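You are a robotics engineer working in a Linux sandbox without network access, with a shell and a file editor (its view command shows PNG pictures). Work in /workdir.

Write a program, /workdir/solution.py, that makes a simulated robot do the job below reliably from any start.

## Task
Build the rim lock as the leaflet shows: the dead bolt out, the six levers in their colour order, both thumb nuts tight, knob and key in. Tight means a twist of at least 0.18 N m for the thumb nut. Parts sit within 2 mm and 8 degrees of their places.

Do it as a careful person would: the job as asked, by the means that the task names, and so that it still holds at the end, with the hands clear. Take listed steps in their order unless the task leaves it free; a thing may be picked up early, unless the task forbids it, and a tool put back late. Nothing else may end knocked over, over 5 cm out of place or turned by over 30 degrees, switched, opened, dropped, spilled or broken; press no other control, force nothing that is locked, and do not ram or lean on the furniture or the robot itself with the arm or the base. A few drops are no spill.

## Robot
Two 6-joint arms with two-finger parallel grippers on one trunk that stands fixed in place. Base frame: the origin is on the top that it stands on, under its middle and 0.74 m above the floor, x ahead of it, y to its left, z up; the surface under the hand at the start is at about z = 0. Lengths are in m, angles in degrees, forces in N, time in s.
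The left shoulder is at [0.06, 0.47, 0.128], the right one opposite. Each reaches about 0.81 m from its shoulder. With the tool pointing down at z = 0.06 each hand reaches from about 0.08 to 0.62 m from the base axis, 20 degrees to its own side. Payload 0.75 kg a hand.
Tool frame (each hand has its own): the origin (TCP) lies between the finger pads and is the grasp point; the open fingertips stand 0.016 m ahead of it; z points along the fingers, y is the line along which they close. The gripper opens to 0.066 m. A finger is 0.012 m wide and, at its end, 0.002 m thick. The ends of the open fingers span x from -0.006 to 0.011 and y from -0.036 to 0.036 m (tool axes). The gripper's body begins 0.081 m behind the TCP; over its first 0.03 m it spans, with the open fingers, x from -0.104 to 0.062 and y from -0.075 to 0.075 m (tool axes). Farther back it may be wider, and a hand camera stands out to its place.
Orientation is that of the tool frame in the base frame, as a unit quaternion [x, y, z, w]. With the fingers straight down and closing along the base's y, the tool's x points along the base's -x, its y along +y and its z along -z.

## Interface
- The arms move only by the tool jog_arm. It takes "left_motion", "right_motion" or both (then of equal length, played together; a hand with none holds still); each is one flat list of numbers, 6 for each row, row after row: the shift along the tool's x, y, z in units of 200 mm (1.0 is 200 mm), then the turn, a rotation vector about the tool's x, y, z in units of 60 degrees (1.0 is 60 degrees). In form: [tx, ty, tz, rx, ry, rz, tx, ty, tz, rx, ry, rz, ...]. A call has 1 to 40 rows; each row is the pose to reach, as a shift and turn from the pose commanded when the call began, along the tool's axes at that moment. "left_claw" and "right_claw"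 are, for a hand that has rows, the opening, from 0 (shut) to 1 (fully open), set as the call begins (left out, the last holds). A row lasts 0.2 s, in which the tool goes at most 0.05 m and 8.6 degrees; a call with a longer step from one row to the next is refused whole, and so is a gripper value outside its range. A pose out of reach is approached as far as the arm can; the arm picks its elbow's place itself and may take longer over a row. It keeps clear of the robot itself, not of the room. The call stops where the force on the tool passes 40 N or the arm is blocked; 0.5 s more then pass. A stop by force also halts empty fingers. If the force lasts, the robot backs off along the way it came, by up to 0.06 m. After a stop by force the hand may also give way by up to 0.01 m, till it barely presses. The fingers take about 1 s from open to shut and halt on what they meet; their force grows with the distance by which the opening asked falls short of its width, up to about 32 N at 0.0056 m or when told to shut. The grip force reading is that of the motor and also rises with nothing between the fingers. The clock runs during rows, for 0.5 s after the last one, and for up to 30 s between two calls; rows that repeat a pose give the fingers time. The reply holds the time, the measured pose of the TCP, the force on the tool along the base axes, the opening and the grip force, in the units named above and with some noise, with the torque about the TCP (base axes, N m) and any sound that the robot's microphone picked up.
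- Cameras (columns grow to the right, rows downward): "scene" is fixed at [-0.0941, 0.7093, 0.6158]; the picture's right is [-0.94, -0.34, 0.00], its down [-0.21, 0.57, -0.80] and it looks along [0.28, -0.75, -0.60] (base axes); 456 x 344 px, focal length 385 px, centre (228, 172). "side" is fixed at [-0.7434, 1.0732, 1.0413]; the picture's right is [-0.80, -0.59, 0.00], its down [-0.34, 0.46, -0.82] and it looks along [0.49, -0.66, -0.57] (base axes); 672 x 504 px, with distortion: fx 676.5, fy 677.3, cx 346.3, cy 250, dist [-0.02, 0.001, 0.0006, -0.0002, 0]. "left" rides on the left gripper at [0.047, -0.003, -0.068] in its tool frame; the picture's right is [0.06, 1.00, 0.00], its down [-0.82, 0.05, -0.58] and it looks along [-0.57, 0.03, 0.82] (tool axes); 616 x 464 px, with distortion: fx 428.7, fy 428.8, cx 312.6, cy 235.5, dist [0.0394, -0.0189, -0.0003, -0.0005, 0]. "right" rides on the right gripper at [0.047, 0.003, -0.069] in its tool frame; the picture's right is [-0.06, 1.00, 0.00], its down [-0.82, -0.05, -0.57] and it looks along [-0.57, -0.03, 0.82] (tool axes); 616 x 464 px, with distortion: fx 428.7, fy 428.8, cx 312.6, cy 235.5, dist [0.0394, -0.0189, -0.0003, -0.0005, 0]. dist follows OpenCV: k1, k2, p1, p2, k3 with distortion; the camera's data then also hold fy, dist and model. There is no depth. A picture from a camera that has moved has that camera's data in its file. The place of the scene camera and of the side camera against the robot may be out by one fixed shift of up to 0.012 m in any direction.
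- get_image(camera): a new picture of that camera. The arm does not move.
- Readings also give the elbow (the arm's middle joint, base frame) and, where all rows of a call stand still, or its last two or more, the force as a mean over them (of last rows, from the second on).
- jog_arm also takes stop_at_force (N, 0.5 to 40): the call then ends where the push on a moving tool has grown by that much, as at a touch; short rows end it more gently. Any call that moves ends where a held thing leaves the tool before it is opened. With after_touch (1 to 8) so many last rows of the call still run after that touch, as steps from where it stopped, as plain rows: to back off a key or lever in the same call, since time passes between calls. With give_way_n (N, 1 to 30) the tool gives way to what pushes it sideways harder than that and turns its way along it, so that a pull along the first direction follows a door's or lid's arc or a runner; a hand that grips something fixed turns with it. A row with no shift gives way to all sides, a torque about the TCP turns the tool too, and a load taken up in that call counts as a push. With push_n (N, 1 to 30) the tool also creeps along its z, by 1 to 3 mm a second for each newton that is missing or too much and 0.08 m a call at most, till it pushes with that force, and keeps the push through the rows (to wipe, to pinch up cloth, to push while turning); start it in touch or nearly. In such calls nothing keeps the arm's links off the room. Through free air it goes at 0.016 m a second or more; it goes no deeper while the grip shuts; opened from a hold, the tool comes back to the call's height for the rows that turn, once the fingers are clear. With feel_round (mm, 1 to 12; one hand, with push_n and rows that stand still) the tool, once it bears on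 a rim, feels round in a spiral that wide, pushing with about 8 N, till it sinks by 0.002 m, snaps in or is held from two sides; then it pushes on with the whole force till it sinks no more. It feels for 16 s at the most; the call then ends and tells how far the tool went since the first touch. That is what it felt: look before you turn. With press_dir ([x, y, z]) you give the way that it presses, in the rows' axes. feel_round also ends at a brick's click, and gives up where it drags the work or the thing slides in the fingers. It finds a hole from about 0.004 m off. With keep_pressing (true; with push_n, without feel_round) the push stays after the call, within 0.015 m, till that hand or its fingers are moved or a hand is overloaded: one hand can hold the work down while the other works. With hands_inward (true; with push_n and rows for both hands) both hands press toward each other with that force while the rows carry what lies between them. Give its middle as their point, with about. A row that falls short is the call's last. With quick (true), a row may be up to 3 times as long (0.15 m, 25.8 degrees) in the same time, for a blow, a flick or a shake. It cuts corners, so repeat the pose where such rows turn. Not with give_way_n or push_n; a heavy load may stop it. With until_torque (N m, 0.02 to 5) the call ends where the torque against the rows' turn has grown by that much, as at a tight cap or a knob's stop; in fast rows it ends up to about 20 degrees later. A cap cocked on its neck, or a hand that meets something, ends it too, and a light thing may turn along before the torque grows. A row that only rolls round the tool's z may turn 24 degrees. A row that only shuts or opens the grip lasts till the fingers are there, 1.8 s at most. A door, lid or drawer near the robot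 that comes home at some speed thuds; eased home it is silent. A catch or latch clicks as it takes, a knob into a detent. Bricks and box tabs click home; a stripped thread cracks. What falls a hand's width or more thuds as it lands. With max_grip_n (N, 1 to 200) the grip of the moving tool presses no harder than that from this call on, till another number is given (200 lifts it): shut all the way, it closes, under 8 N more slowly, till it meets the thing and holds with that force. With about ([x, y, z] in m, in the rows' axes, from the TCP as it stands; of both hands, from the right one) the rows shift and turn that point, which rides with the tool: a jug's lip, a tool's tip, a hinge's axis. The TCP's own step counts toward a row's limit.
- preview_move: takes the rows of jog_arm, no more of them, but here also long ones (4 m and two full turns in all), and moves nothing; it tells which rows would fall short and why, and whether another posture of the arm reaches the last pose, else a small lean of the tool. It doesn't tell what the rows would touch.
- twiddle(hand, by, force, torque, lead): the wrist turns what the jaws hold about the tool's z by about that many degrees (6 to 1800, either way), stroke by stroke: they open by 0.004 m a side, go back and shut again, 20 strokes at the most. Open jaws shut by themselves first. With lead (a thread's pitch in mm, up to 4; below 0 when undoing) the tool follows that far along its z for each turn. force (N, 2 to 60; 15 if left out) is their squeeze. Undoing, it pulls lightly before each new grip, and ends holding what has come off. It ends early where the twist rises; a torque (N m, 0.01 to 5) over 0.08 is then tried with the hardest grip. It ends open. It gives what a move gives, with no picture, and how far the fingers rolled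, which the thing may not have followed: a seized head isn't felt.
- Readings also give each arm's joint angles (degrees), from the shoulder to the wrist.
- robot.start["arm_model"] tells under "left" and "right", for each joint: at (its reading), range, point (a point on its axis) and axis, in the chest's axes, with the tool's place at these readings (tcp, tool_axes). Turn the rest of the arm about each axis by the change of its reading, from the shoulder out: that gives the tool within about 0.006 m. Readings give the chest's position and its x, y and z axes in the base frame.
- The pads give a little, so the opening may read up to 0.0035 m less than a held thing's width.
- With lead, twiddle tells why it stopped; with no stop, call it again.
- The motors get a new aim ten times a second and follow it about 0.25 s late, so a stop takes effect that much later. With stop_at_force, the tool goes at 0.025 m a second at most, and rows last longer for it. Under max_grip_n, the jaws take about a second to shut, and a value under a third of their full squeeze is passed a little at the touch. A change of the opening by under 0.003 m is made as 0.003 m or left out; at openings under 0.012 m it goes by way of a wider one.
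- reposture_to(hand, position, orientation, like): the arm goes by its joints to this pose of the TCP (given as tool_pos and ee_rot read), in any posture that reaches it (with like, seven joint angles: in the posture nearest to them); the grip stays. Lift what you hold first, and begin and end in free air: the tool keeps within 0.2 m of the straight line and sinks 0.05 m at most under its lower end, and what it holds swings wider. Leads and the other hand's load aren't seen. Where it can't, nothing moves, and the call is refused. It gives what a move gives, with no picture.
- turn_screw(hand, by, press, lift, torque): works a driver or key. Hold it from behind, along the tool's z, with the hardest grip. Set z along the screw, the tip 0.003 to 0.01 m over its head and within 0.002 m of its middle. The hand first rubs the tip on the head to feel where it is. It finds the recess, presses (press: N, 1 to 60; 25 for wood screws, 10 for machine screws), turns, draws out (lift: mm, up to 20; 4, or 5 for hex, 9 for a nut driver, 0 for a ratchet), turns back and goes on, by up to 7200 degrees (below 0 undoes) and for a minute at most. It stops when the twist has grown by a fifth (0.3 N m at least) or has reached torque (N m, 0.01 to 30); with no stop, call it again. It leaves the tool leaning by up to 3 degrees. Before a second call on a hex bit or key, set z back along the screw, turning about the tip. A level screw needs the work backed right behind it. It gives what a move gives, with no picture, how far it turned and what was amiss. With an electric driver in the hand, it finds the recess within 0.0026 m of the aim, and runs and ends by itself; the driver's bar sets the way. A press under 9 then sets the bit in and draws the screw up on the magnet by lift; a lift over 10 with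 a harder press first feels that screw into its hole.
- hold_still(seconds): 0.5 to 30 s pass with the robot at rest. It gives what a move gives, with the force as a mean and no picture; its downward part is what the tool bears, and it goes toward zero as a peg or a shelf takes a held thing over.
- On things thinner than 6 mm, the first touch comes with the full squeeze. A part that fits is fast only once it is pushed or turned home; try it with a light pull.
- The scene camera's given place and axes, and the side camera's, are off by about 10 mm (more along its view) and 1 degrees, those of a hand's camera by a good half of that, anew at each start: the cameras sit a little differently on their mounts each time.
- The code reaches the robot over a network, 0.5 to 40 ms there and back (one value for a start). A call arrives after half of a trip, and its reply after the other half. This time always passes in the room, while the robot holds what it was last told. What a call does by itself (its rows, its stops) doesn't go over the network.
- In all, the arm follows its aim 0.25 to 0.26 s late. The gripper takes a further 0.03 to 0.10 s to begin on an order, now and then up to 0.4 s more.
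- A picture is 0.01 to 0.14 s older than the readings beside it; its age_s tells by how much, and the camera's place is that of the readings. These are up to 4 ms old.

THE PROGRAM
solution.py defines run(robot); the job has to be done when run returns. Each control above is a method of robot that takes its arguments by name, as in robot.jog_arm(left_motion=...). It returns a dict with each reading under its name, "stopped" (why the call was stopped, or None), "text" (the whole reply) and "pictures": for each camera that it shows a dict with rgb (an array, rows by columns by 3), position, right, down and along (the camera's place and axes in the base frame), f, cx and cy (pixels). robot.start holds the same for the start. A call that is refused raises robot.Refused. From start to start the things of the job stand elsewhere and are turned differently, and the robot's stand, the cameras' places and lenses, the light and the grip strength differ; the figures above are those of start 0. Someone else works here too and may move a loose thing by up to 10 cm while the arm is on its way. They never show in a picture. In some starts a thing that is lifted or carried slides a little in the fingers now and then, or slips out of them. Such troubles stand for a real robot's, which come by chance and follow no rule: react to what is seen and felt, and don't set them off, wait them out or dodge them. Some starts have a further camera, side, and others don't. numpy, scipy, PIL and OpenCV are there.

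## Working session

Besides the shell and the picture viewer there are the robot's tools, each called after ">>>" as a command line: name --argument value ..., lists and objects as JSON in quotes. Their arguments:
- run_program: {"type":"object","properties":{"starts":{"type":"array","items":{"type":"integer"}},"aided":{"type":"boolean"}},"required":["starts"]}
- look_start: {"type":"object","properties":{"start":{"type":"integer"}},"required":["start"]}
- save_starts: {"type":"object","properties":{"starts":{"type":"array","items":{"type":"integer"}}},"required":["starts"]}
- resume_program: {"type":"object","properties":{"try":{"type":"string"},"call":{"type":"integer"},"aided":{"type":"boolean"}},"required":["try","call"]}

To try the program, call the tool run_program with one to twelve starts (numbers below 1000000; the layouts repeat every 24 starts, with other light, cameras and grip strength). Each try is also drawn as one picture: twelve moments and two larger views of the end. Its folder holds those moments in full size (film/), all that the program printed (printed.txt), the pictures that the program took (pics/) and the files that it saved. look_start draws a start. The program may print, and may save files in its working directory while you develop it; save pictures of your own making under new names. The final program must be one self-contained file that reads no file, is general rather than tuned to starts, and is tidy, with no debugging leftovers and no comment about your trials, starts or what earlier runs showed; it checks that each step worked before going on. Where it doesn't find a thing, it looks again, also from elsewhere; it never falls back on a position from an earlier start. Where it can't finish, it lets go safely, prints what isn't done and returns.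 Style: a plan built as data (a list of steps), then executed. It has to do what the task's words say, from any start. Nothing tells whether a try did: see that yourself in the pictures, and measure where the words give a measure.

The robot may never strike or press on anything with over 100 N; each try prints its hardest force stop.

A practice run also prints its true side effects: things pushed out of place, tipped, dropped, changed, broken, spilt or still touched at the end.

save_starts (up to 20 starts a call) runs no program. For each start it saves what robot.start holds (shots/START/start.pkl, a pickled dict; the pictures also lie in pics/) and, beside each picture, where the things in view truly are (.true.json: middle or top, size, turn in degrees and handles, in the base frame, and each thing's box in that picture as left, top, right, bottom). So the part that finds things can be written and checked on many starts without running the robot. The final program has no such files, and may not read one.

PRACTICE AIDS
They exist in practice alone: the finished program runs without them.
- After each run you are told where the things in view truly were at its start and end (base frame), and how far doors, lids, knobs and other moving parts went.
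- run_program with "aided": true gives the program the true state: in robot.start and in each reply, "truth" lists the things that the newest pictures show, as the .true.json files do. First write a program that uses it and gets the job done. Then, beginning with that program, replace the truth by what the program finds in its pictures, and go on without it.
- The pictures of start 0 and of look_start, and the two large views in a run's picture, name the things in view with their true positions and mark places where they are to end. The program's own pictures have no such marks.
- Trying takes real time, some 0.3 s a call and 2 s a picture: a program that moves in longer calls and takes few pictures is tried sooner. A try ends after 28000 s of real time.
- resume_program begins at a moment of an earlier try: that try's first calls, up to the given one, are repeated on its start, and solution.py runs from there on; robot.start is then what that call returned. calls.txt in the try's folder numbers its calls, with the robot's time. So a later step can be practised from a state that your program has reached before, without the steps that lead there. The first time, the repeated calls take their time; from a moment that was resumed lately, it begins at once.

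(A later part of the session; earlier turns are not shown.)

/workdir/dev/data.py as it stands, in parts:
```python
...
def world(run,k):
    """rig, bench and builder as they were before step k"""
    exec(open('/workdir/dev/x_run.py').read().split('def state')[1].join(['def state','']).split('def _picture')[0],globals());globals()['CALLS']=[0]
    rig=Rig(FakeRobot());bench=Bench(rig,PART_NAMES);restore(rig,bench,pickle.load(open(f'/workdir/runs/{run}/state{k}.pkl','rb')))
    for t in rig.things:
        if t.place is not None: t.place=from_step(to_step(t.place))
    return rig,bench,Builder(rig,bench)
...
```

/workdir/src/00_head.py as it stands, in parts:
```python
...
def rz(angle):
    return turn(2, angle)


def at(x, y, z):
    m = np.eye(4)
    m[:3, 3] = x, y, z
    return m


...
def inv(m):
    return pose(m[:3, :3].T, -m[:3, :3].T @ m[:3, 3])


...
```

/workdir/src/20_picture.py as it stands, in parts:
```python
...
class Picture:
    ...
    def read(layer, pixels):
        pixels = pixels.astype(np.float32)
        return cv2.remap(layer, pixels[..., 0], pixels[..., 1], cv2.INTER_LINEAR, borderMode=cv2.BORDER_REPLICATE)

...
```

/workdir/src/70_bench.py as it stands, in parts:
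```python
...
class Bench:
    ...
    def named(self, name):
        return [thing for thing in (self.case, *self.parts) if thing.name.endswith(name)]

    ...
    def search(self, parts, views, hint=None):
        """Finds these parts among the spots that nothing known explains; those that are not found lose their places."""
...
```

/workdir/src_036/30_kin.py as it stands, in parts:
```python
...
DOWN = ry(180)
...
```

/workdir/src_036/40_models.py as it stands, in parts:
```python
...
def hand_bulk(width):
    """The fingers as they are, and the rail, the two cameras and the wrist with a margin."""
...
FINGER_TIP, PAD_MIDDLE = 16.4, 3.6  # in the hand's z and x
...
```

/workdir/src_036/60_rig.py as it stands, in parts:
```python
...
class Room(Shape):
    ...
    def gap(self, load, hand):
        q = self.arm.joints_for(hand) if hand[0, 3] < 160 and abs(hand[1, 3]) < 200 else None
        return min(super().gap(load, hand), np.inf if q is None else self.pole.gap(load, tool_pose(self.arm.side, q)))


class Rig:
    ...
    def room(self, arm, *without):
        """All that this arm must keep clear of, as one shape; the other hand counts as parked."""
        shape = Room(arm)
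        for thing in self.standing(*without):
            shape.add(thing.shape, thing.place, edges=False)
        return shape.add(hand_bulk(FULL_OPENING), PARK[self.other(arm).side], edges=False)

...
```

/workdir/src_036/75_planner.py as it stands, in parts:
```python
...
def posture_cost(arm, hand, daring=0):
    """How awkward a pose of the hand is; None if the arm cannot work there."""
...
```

View /workdir/tmp/a.png

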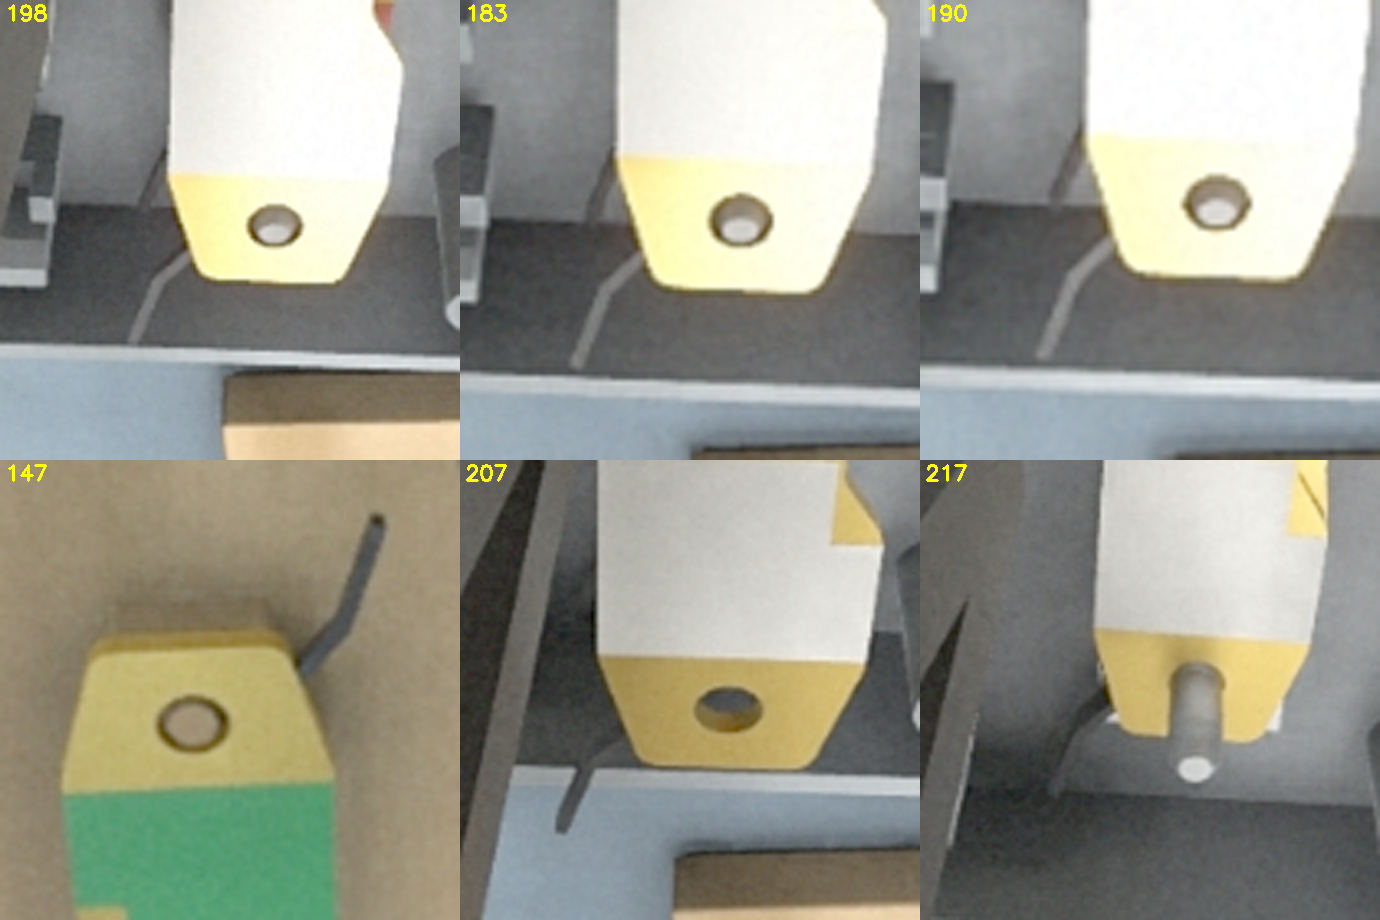

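```bash
cd /workdir && cat > tmp/t32.py <<'EOF'
import glob,pickle,re,numpy as np
np.set_printoptions(precision=1,suppress=True,linewidth=200)
R=[]
for d in sorted(glob.glob('runs/03[0-6]*')+glob.glob('runs/02[5-9]*')):
    try: L=open(d+'/log.txt').read()
    except Exception: continue
    for k in range(2,8):
        if f'==== step {k} ' not in L or f'==== step {k+1} ' not in L: continue
        seg=L.split(f'==== step {k} ')[1].split('==== step')[0]
        if 'INJECT' in seg: continue
        bad='SNAG' in seg;seg=seg.split('SNAG')[0];entry=19.45-2.5*(k-2)
        rows=[(int(m[1] or 0),np.array(m[2].split(),float)) for m in re.finditer(r'(?:lower (\d+)|over) \[(.*?)\]',seg)]
        if not rows: continue
        M=np.array([m for _,m in rows]);above=M[-M[:,2]>entry-1]
        m=above[-1] if len(above) else M[0]
        seat=re.search(r'seated \[(.*?)\]',seg)
        R.append((d[5:],k,bad,max(s for s,_ in rows),m[0],m[1]-47.9*np.radians(m[5]),np.abs(M[:,4]).max(),M[-1,0],M[-1,1]-47.9*np.radians(M[-1,5])))
for r in R:
    if r[2] or r[3]>1: print(r[:4],np.array(r[4:]))
A=np.array([r[4:] for r in R]);print(len(A),'mean',A.mean(0).round(2).tolist(),'sd',A.std(0).round(2).tolist())
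EOF
python3 tmp/t32.py; sed -n '/==== step 3 /,/SNAG/p' runs/036_start1031/log.txt | cut -c1-150;  sed -n '/==== step 6 /,/SNAG/p' runs/036_start1031/log.txt | cut -c1-150; sed -n '/==== step 3 /,/SNAG/p' runs/030_start48/log.txt | cut -c1-150
```

```text
('027_start26', 3, False, 2) [ 0.8 -0.1  0.9 -0.1  0.2]
('027_start26', 4, False, 2) [ 0.5 -0.7  1.2 -0.1  0.1]
('027_start26', 5, False, 3) [-0.9  0.3  0.6 -0.7 -0.5]
('027_start26', 6, False, 2) [-0.6 -0.   0.8  0.4 -0.3]
('027_start26', 7, False, 3) [ 0.2  0.5  0.7  0.1 -0.2]
('027_start29', 3, False, 2) [-0.5  0.5  1.4  0.   0.7]
('027_start31', 4, False, 3) [ 1.1 -0.3  1.4 -0.2  0.3]
('027_start31', 5, False, 2) [ 0.8  0.6  0.8 -0.3 -0.2]
('027_start31', 7, False, 2) [ 0.5  0.1  1.2 -0.7 -0.3]
('027_start33', 2, False, 2) [-0.4 -0.1  0.7 -0.6  0.2]
('027_start33', 5, False, 3) [-0.4 -0.2  0.7 -0.6 -0.2]
('027_start33', 6, False, 3) [0.1 0.6 0.4 0.  0.2]
('027_start41', 2, False, 2) [-0.2  0.2  0.5  0.1  0.1]
('027_start41', 3, False, 2) [ 0.3 -0.1  0.7 -0.1 -0.3]
('027_start41', 4, False, 3) [ 0.4 -0.5  0.6 -0.1 -0.3]
('027_start41', 5, False, 3) [-0.9  0.1  0.9  0.2  0.1]
('027_start41', 7, False, 2) [ 0.7 -0.7  1.2 -0.9  0. ]
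('027_start46', 4, False, 3) [ 1.1  0.3  0.7  0.3 -0.5]
('027_start46', 5, False, 4) [-0.6 -0.3  1.2  0.2  0.8]
('030_start48', 3, True, 5) [ 1.3 -0.8  0.9  0.8  0.9]
('030_start48', 4, False, 2) [-0.1 -0.2  0.8 -0.3  0.2]
('030_start48', 5, False, 3) [-0.1 -0.2  0.7  0.2  0.8]
('030_start48', 6, False, 3) [0.6 0.3 0.8 0.2 1.1]
('030_start48', 7, False, 3) [-0.8  0.1  0.8 -0.9  1.3]
('030_start58', 2, False, 2) [-1.5 -0.9  0.7 -0.4  0.1]
('030_start58', 4, False, 3) [-1.  -0.1  0.4 -0.3  0.4]
('030_start58', 5, False, 3) [ 0.7  0.2  0.4 -0.5  0.3]
('030_start58', 6, False, 2) [-0.2 -0.4  0.5 -0.5  0.7]
('030_start58', 7, False, 7) [-1.2 -0.1  0.5 -0.3  1.2]
('030_start59', 2, False, 2) [-0.1 -0.5  0.8 -0.1 -1. ]
('030_start59', 3, False, 2) [ 0.6  0.2  1.1  0.8 -0.2]
('030_start59', 5, False, 3) [ 0.5  0.7  0.6 -0.2 -0.3]
('030_start59', 6, False, 2) [-0.6 -0.4  0.8  0.2  0.4]
('030_start62', 2, False, 2) [-0.4  0.3  1.  -0.4  0.1]
('030_start62', 4, False, 2) [-0.4  0.2  0.8  0.2  0.6]
('030_start62', 5, False, 7) [ 0.3 -0.2  0.8  0.1  1.1]
('030_start66', 2, False, 3) [-0.  -0.2  0.8 -0.1 -0.1]
('030_start66', 3, False, 5) [-0.3  0.6  0.8  0.1 -0.1]
('030_start66', 4, False, 7) [ 0.2  0.2  0.9 -0.1  0.2]
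('030_start66', 7, False, 2) [-0.1 -0.   0.4 -0.3  0.1]
('036_start1006', 5, False, 2) [ 0.7 -0.4  1.1 -0.5  0.4]
('036_start1010', 3, False, 3) [-1.2 -0.4  1.  -0.6 -0. ]
('036_start1010', 7, False, 2) [-0.2  0.   0.4 -0.4 -0.2]
('036_start1015', 3, False, 2) [-0.9  0.3  1.   0.4  0.5]
('036_start1015', 6, False, 3) [2.  0.5 0.3 0.8 0.3]
('036_start1015', 7, False, 2) [ 0.7 -0.4  0.3  0.1 -0.3]
('036_start1026', 3, False, 2) [-0.1 -0.6  0.6  0.6 -0. ]
('036_start1026', 5, False, 3) [ 0.7 -0.   0.4 -0.7  0.1]
('036_start1031', 2, False, 2) [-0.1 -0.1  0.9  0.9 -0. ]
('036_start1031', 3, True, 1) [ 0.8 -0.2  1.2  0.7 -0.7]
('036_start1031', 5, False, 3) [-0.1 -0.   0.5 -0.1  1.4]
('036_start1031', 6, True, 1) [-0.7  0.3  0.7 -0.3 -0.3]
('036_start1031', 7, False, 7) [-2.7 -0.5  1.5  0.5  1.9]
('036_start1053', 3, False, 2) [-0.7 -0.2  1.   0.1  0.3]
('036_start1053', 5, False, 2) [ 0.2  0.1  0.8 -0.4 -0.1]
('036_start1053', 7, False, 2) [-0.8 -0.   0.7 -0.6  0.3]
('036_start1072', 3, False, 2) [ 0.5 -0.3  1.   0.8 -0.2]
('036_start1072', 5, False, 3) [-0.8 -0.1  0.5  0.  -0.3]
('036_start1072', 6, False, 2) [1.  0.4 0.8 0.1 0. ]
('036_start1072', 7, False, 2) [-0.6  0.3  0.1 -0.1  0.6]
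('036_start63', 2, False, 2) [1.3 0.1 0.6 1.  0. ]
('036_start63', 3, False, 3) [-0.4  0.8  0.8 -0.1  0.5]
('036_start63', 5, False, 3) [-1.1  0.1  1.9  0.6  0.1]
('036_start63', 7, False, 2) [ 0.6 -0.1  1.   0.2  0.3]
('036_start66', 3, False, 3) [ 0.2 -0.3  0.6  0.  -0.4]
('036_start66', 5, False, 5) [-1.  -0.   1.   0.9  0.5]
('036_start66', 6, False, 2) [0.2 0.2 0.7 0.4 1.2]
('036_start66', 7, False, 2) [0.5 0.6 0.2 0.4 0.2]
120 mean [0.08, -0.03, 0.76, 0.01, 0.21] sd [0.77, 0.36, 0.32, 0.48, 0.46]
==== step 3 white lever call 122 cpu 60 real 386
[122 p34] move ('left', np.float64(0.3), 38, 0, 30, 0, 0, 0)
[122 p34] - None
[125 p35] white lever 0.95 137 [ 0.02 -1.14  0.63  0.1   0.2  -0.06]
[129 p35] before grip [ 0.73 -0.48 -0.14  0.25 -0.5  -0.33] 0 [-0.4  2.2  0.1]
[131 p35] after grip [ 0.38 -1.3   0.08  0.19 -0.49  0.34] 22.8
[134 p36] in hand 0.86 117 [ 0.17 -0.06 -0.55  0.3  -0.02 -0.76]
[134 p36] case 0.61 383 [-0.26 -0.35  0.21 -0.14  0.03  0.05]
[134 p36] dead bolt 0.72 127 [ 0.58  0.63  0.1  -0.07 -0.01 -0.58]
[138 p36] over [ -0.14  -0.49 -19.35   1.49   0.06   0.18] 0
[139 p36]   lower 0 [  0.75  -0.48 -16.33   1.72   0.11  -0.34] [ 0.2 -0.7  2.6]
[140 p36]   lower 0 [  1.17  -1.7  -14.95   0.27  -0.23  -0.41] [-1.2  2.6  3.2]
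[141 p36]   lower 1 [  0.99  -0.67 -12.82   0.89  -0.24   0.15] [-1.3  5.1  1.2]
[142 p36]   lower 0 [ 0.21 -0.85 -7.18  0.79  0.43  0.12] [ 0.5 -2.6  1.8]
[143 p36]   lower 0 [ 0.81 -0.66 -1.6   0.69  0.84  0.12] [ 1.8 -4.9  4.8]
[144 p36]   lower 0 [ 0.66 -0.66 -1.61  0.61  1.24  0.1 ] [ 0.1 -4.5  5.5]
[148 p37] case 0.7 400 [-0.13  0.24 -0.02 -0.06  0.02 -0.05]
[148 p37] white lever 0.41 136 [-0.29  1.13 -0.07  2.21  0.79 -0.29]
[151 p38] case 0.66 1261 [-0.99 -0.84  0.33 -0.19  0.13  0.28]
[151 p38] white lever 0.43 316 [ 0.57 -0.25 -1.53  0.29 -0.7   0.47]
[151 p38] SNAG the white lever does not sit right
==== step 6 green lever call 241 cpu 67 real 692
[241 p50] move ('left', np.float64(1.1), 38, 0, 30, 1.5, 0, 0)
[241 p50] - None
[244 p51] green lever 0.92 130 [ 0.37 -1.18  0.83 -0.12 -0.07 -0.24]
[247 p51] before grip [ 0.48 -0.28  0.29  0.03  0.1  -0.11] 0 [-0.4  2.9  1.4]
[249 p51] after grip [ 0.02  0.35  0.66 -0.16 -0.11  0.05] 22.8
[252 p52] in hand 0.92 117 [-0.14 -0.06 -0.14  0.05  0.22  0.22]
[252 p52] case 0.69 348 [ 0.22  0.14  0.16 -0.23  0.14 -0.05]
[252 p52] dead bolt 0.73 118 [-0.02  0.04  0.01 -0.04 -0.02 -0.16]
[253 p52] over [ -0.63   0.05 -13.6   -0.12  -0.28  -0.09] 0
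[254 p52]   lower 0 [ -0.65   0.2  -12.99  -0.14  -0.23  -0.08] [ 0.6 -1.6  0.2]
[255 p52]   lower 1 [-0.16  0.1  -8.14 -0.18 -0.   -0.11] [ 1.2 -5.   3.2]
[256 p52]   lower 0 [ 0.74  0.13 -5.01 -0.17 -0.41 -0.07] [-0.3  3.5  1.2]
[257 p52]   lower 0 [ 0.09 -0.33 -1.44 -0.36  0.26 -0.09] [ 0.4 -4.   7.5]
[258 p52]   lower 0 [-0.28 -0.35 -1.38 -0.46  0.65 -0.06] [ 1.1 -3.7  6.5]
[262 p53] case 0.7 355 [-0.34  0.01  0.33  0.06 -0.01 -0.03]
[262 p53] green lever 0.6 140 [ 1.79  1.81  0.85  1.41  3.93 -0.93]
[262 p53] seated [ 1.81  1.39 -0.87  1.41  3.93 -0.93] 0.5
[265 p54] case 0.68 1209 [-0.83 -0.82  0.46 -0.12  0.16  0.17]
[265 p54] green lever 0.77 265 [-1.52  3.55  6.8   2.93 11.07 -0.51]
[265 p54] seated [-1.74  3.39  1.97  2.93 11.07 -0.51] 0.99
[265 p54] SNAG the green lever does not sit right
==== step 3 white lever call 136 cpu 46 real 282
[136 p34] move ('left', np.float64(0.2), 38, 0, 30, 0, 0, 0)
[136 p34] - None
[139 p35] white lever 0.85 146 [-0.5  -0.38  0.3  -0.09  0.5   0.15]
[144 p35] before grip [ 0.67 -0.74 -0.16  0.42 -0.51  0.1 ] 0 [0.7 1.  0.6]
[146 p35] after grip [ 0.61 -0.92 -0.2   0.5  -0.51  0.18] 23.0
[149 p36] in hand 0.83 126 [ 0.36  0.05 -0.27 -0.38  0.68 -0.51]
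[149 p36] case 0.65 437 [ 0.02  0.01  0.11 -0.07  0.1  -0.07]
[149 p36] dead bolt 0.61 149 [ 0.04  0.03  0.15 -0.1  -0.05  0.01]
[153 p36] over [  0.65   0.58 -20.18  -0.91   0.07   0.09] 0
[154 p36]   lower 0 [  1.31  -0.76 -16.64  -1.26   0.19  -0.01] [ 1.1 -3.9  2.9]
[155 p36]   lower 0 [  1.37  -0.16 -15.4   -1.15   0.2   -0.02] [-1.6  3.1  2. ]
[156 p36]   lower 1 [  0.81  -0.08 -14.65  -1.18   0.38  -0.01] [-0.2  2.3  1.6]
[158 p36]   lower 2 [  1.71   0.22 -13.    -1.14   0.26  -0.  ] [ 0.7 -3.6  3.5]
[159 p36]   lower 0 [  1.29   0.12 -12.99  -1.15   0.37  -0.01] [-0.7 -0.8  2.1]
[160 p36]   lower 1 [  1.73   0.13 -12.91  -1.14   0.26  -0.01] [-1.4  3.5  2.7]
[162 p36]   lower 2 [ -0.9    0.44 -15.16  -1.26   0.88   0.06] [ 0.9 -1.7  8.2]
[164 p36]   lower 3 [  3.54   0.42 -12.29  -1.26  -0.28  -0.16] [-0.8  4.9  0.7]
[166 p36]   lower 4 [  1.45   0.67 -11.35  -1.26   0.36  -0.05] [ 0.7 -0.4  1.3]
[168 p36]   lower 5 [ 0.75 -0.4  -9.79 -1.49  0.58 -0.03] [ 0.5 -2.3  2.6]
[169 p36]   lower 0 [ 0.69  0.25 -5.99 -1.3   0.59 -0.05] [-0.3  1.6  0.2]
[170 p36]   lower 0 [ 0.23  0.44 -2.39 -1.23  0.6  -0.07] [-0.6  2.4  2.1]
[171 p36]   lower 0 [ 0.79  0.9  -1.3  -1.33  0.77 -0.  ] [ 0.2 -3.8  5.9]
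[175 p37] case 0.65 437 [ 0.17  0.16  0.12 -0.06  0.11  0.2 ]
[175 p37] white lever 0.67 57 [ 3.06 -1.29  0.05  2.99  7.32  0.17]
[175 p37] seated [ 3.01 -1.19 -3.14  2.99  7.32  0.17] 1.0
[178 p38] case 0.7 1016 [-0.05  0.13 -0.05  0.07  0.01 -0.11]
[178 p38] white lever 0.31 273 [ 2.14 -0.99 -0.82  1.16 -2.73  0.81]
[178 p38] SNAG the white lever does not sit right
```

```bash
cd /workdir && cat > tmp/t33.py <<'EOF'
exec(open('/workdir/dev/data.py').read())
tips=at(PAD_MIDDLE,0,FINGER_TIP)
for run in ('036_start63','036_start1072'):
  rig,bench,b=world(run,13);part=bench.named('latch')[0];S=bench.case.place@part.seat
  for x in (-28,-22):
   for a in (0,90,180,270):
    start=at(x,0,3)@rz(a)@DOWN
    for s in (1,-1):
        touch=next(d for d in np.arange(0,12,.1) if part.shape.gap(hand_bulk(0),at(0,s*d,0)@start@inv(tips))<0)
        H=S@at(0,s*touch,0)@start@inv(tips)
        print(run,x,a,s,round(touch,1),[(arm.side,round(rig.room(arm,part).gap(hand_bulk(0),H),1),round(rig.room(arm,part).gap(hand_bulk(0),S@at(0,-s*(5 if s>0 else 2),0)@start@inv(tips)),1),(c:=posture_cost(arm,H)) and round(c,1)) for arm in rig.arms])
EOF
python3 tmp/t33.py | sed 's/np.float64//g'; cat src/60_rig.py | sed -n '/def park/,$p'
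```

```text
036_start63 -28 0 1 6.1 [('left', (-1.0), (3.0), (0.0)), ('right', (-1.0), (3.0), (1.5))]
036_start63 -28 0 -1 6.1 [('left', (3.0), (2.8), (0.0)), ('right', (3.0), (2.8), (1.8))]
036_start63 -28 90 1 2.9 [('left', (0.3), (3.0), (0.2)), ('right', (0.3), (3.0), (0.2))]
036_start63 -28 90 -1 3.4 [('left', (3.0), (1.1), (0.2)), ('right', (3.0), (1.1), (0.2))]
036_start63 -28 180 1 6.1 [('left', (-1.0), (3.0), (1.9)), ('right', (-1.0), (3.0), (0.0))]
036_start63 -28 180 -1 6.1 [('left', (3.0), (2.8), (2.3)), ('right', (3.0), (2.8), (0.0))]
036_start63 -28 270 1 3.4 [('left', (2.9), (3.0), (0.3)), ('right', (2.9), (3.0), (0.3))]
036_start63 -28 270 -1 2.9 [('left', (3.0), (3.0), (0.3)), ('right', (3.0), (3.0), (0.3))]
036_start63 -22 0 1 6.1 [('left', (-1.0), (3.0), (0.0)), ('right', (-1.0), (3.0), (1.4))]
036_start63 -22 0 -1 6.1 [('left', (3.0), (2.8), (0.0)), ('right', (3.0), (2.8), (1.7))]
036_start63 -22 90 1 2.9 [('left', (0.3), (3.0), (0.2)), ('right', (0.3), (3.0), (0.2))]
036_start63 -22 90 -1 3.4 [('left', (3.0), (1.1), (0.2)), ('right', (3.0), (1.1), (0.2))]
036_start63 -22 180 1 6.1 [('left', (-1.0), (3.0), (2.0)), ('right', (-1.0), (3.0), (0.0))]
036_start63 -22 180 -1 6.1 [('left', (3.0), (2.8), (2.3)), ('right', (3.0), (2.8), (0.0))]
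036_start63 -22 270 1 3.4 [('left', (2.9), (3.0), (0.3)), ('right', (2.9), (3.0), (0.3))]
036_start63 -22 270 -1 2.9 [('left', (3.0), (3.0), (0.3)), ('right', (3.0), (3.0), (0.3))]
036_start1072 -28 0 1 6.1 [('left', (-18.9), (-8.6), None), ('right', (-13.1), (-2.8), (0.0))]
036_start1072 -28 0 -1 6.1 [('left', (-7.6), (-15.1), None), ('right', (-1.7), (-9.2), (0.0))]
036_start1072 -28 90 1 2.9 [('left', (-45.3), (-44.0), (0.2)), ('right', (-45.3), (-38.0), (0.2))]
036_start1072 -28 90 -1 3.4 [('left', (-44.1), (-44.5), (0.2)), ('right', (-39.5), (-44.5), (0.2))]
036_start1072 -28 180 1 6.1 [('left', (-20.8), (-9.7), (0.0)), ('right', (-14.7), (-4.4), None)]
036_start1072 -28 180 -1 6.1 [('left', (-8.6), (-16.7), (0.0)), ('right', (-3.4), (-10.9), None)]
036_start1072 -28 270 1 3.4 [('left', (-9.6), (-5.1), (0.2)), ('right', (-7.6), (0.1), (0.2))]
036_start1072 -28 270 -1 2.9 [('left', (-7.1), (-9.6), (0.2)), ('right', (-1.9), (-6.5), (0.2))]
036_start1072 -22 0 1 6.1 [('left', (-17.4), (-7.1), None), ('right', (-11.6), (-1.3), (0.0))]
036_start1072 -22 0 -1 6.1 [('left', (-6.1), (-13.6), None), ('right', (-0.3), (-7.8), (0.0))]
036_start1072 -22 90 1 2.9 [('left', (-42.9), (-38.0), (0.2)), ('right', (-42.9), (-36.6), (0.2))]
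036_start1072 -22 90 -1 3.4 [('left', (-38.1), (-42.9), (0.2)), ('right', (-38.1), (-42.9), (0.2))]
036_start1072 -22 180 1 6.1 [('left', (-19.3), (-9.0), (0.0)), ('right', (-13.3), (-3.0), None)]
036_start1072 -22 180 -1 6.1 [('left', (-8.0), (-15.5), (0.0)), ('right', (-2.0), (-9.5), None)]
036_start1072 -22 270 1 3.4 [('left', (-9.6), (-3.6), (0.2)), ('right', (-6.4), (1.5), (0.2))]
036_start1072 -22 270 -1 2.9 [('left', (-5.5), (-9.6), (0.2)), ('right', (-0.4), (-5.0), (0.2))]
    def park(self, arm):
        if np.linalg.norm((arm.hand - PARK[arm.side])[:3, 3]) > 40:
            self.travel(arm, PARK[arm.side])

    def look(self, point, distance, arms=None, azimuths=range(0, 360, 30), pitches=(-10, 15, -30), unlike=()):
        """Takes a picture of a point from a free pose, if it can from a direction unlike those of earlier views."""
        point, options = np.array(point, float), []
        for arm in arms or self.arms:
            room, load = self.room(arm), hand_bulk(FULL_OPENING)
            for azimuth, pitch, extra in itertools.product(azimuths, pitches, (0, 30, 70, 120)):
                hand = rz(azimuth) @ ry(pitch) @ rx(180)
                ray = (hand @ arm.camera)[:3, :3] @ unit(np.array([0, -0.17, 1]))
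                eye = point - ray * (distance + extra)
                hand = at(*(eye - (hand @ arm.camera)[:3, 3])) @ hand
                q = arm.joints_for(hand)
                if arm.room_at(q) > 6 and q[2] > 25:
                    alike = max([ray @ unit(point - view.camera[:3, 3]) for view in unlike], default=0)
                    cost = np.abs(q - arm.q).max() / 200 + extra / 60 + 8 * max(0, alike - 0.6) + abs(q[2] - 100) / 100
                    cost += 5 * (pitch < -25)
                    options.append((cost, arm, hand, eye, room, load))
        for _, arm, hand, eye, room, load in sorted(options, key=lambda option: option[0]):
            hidden = room.hides(eye, point[None] + 0.2 * distance * unit(eye - point))[0]
            if not hidden and room.gap(load, hand) > 12 and self.way(arm, hand, FULL_OPENING):
                try:
                    self.travel(arm, hand, None if arm.held else FULL_OPENING)
                except Snag:
                    return None
                return self.picture(arm)
        return None
```

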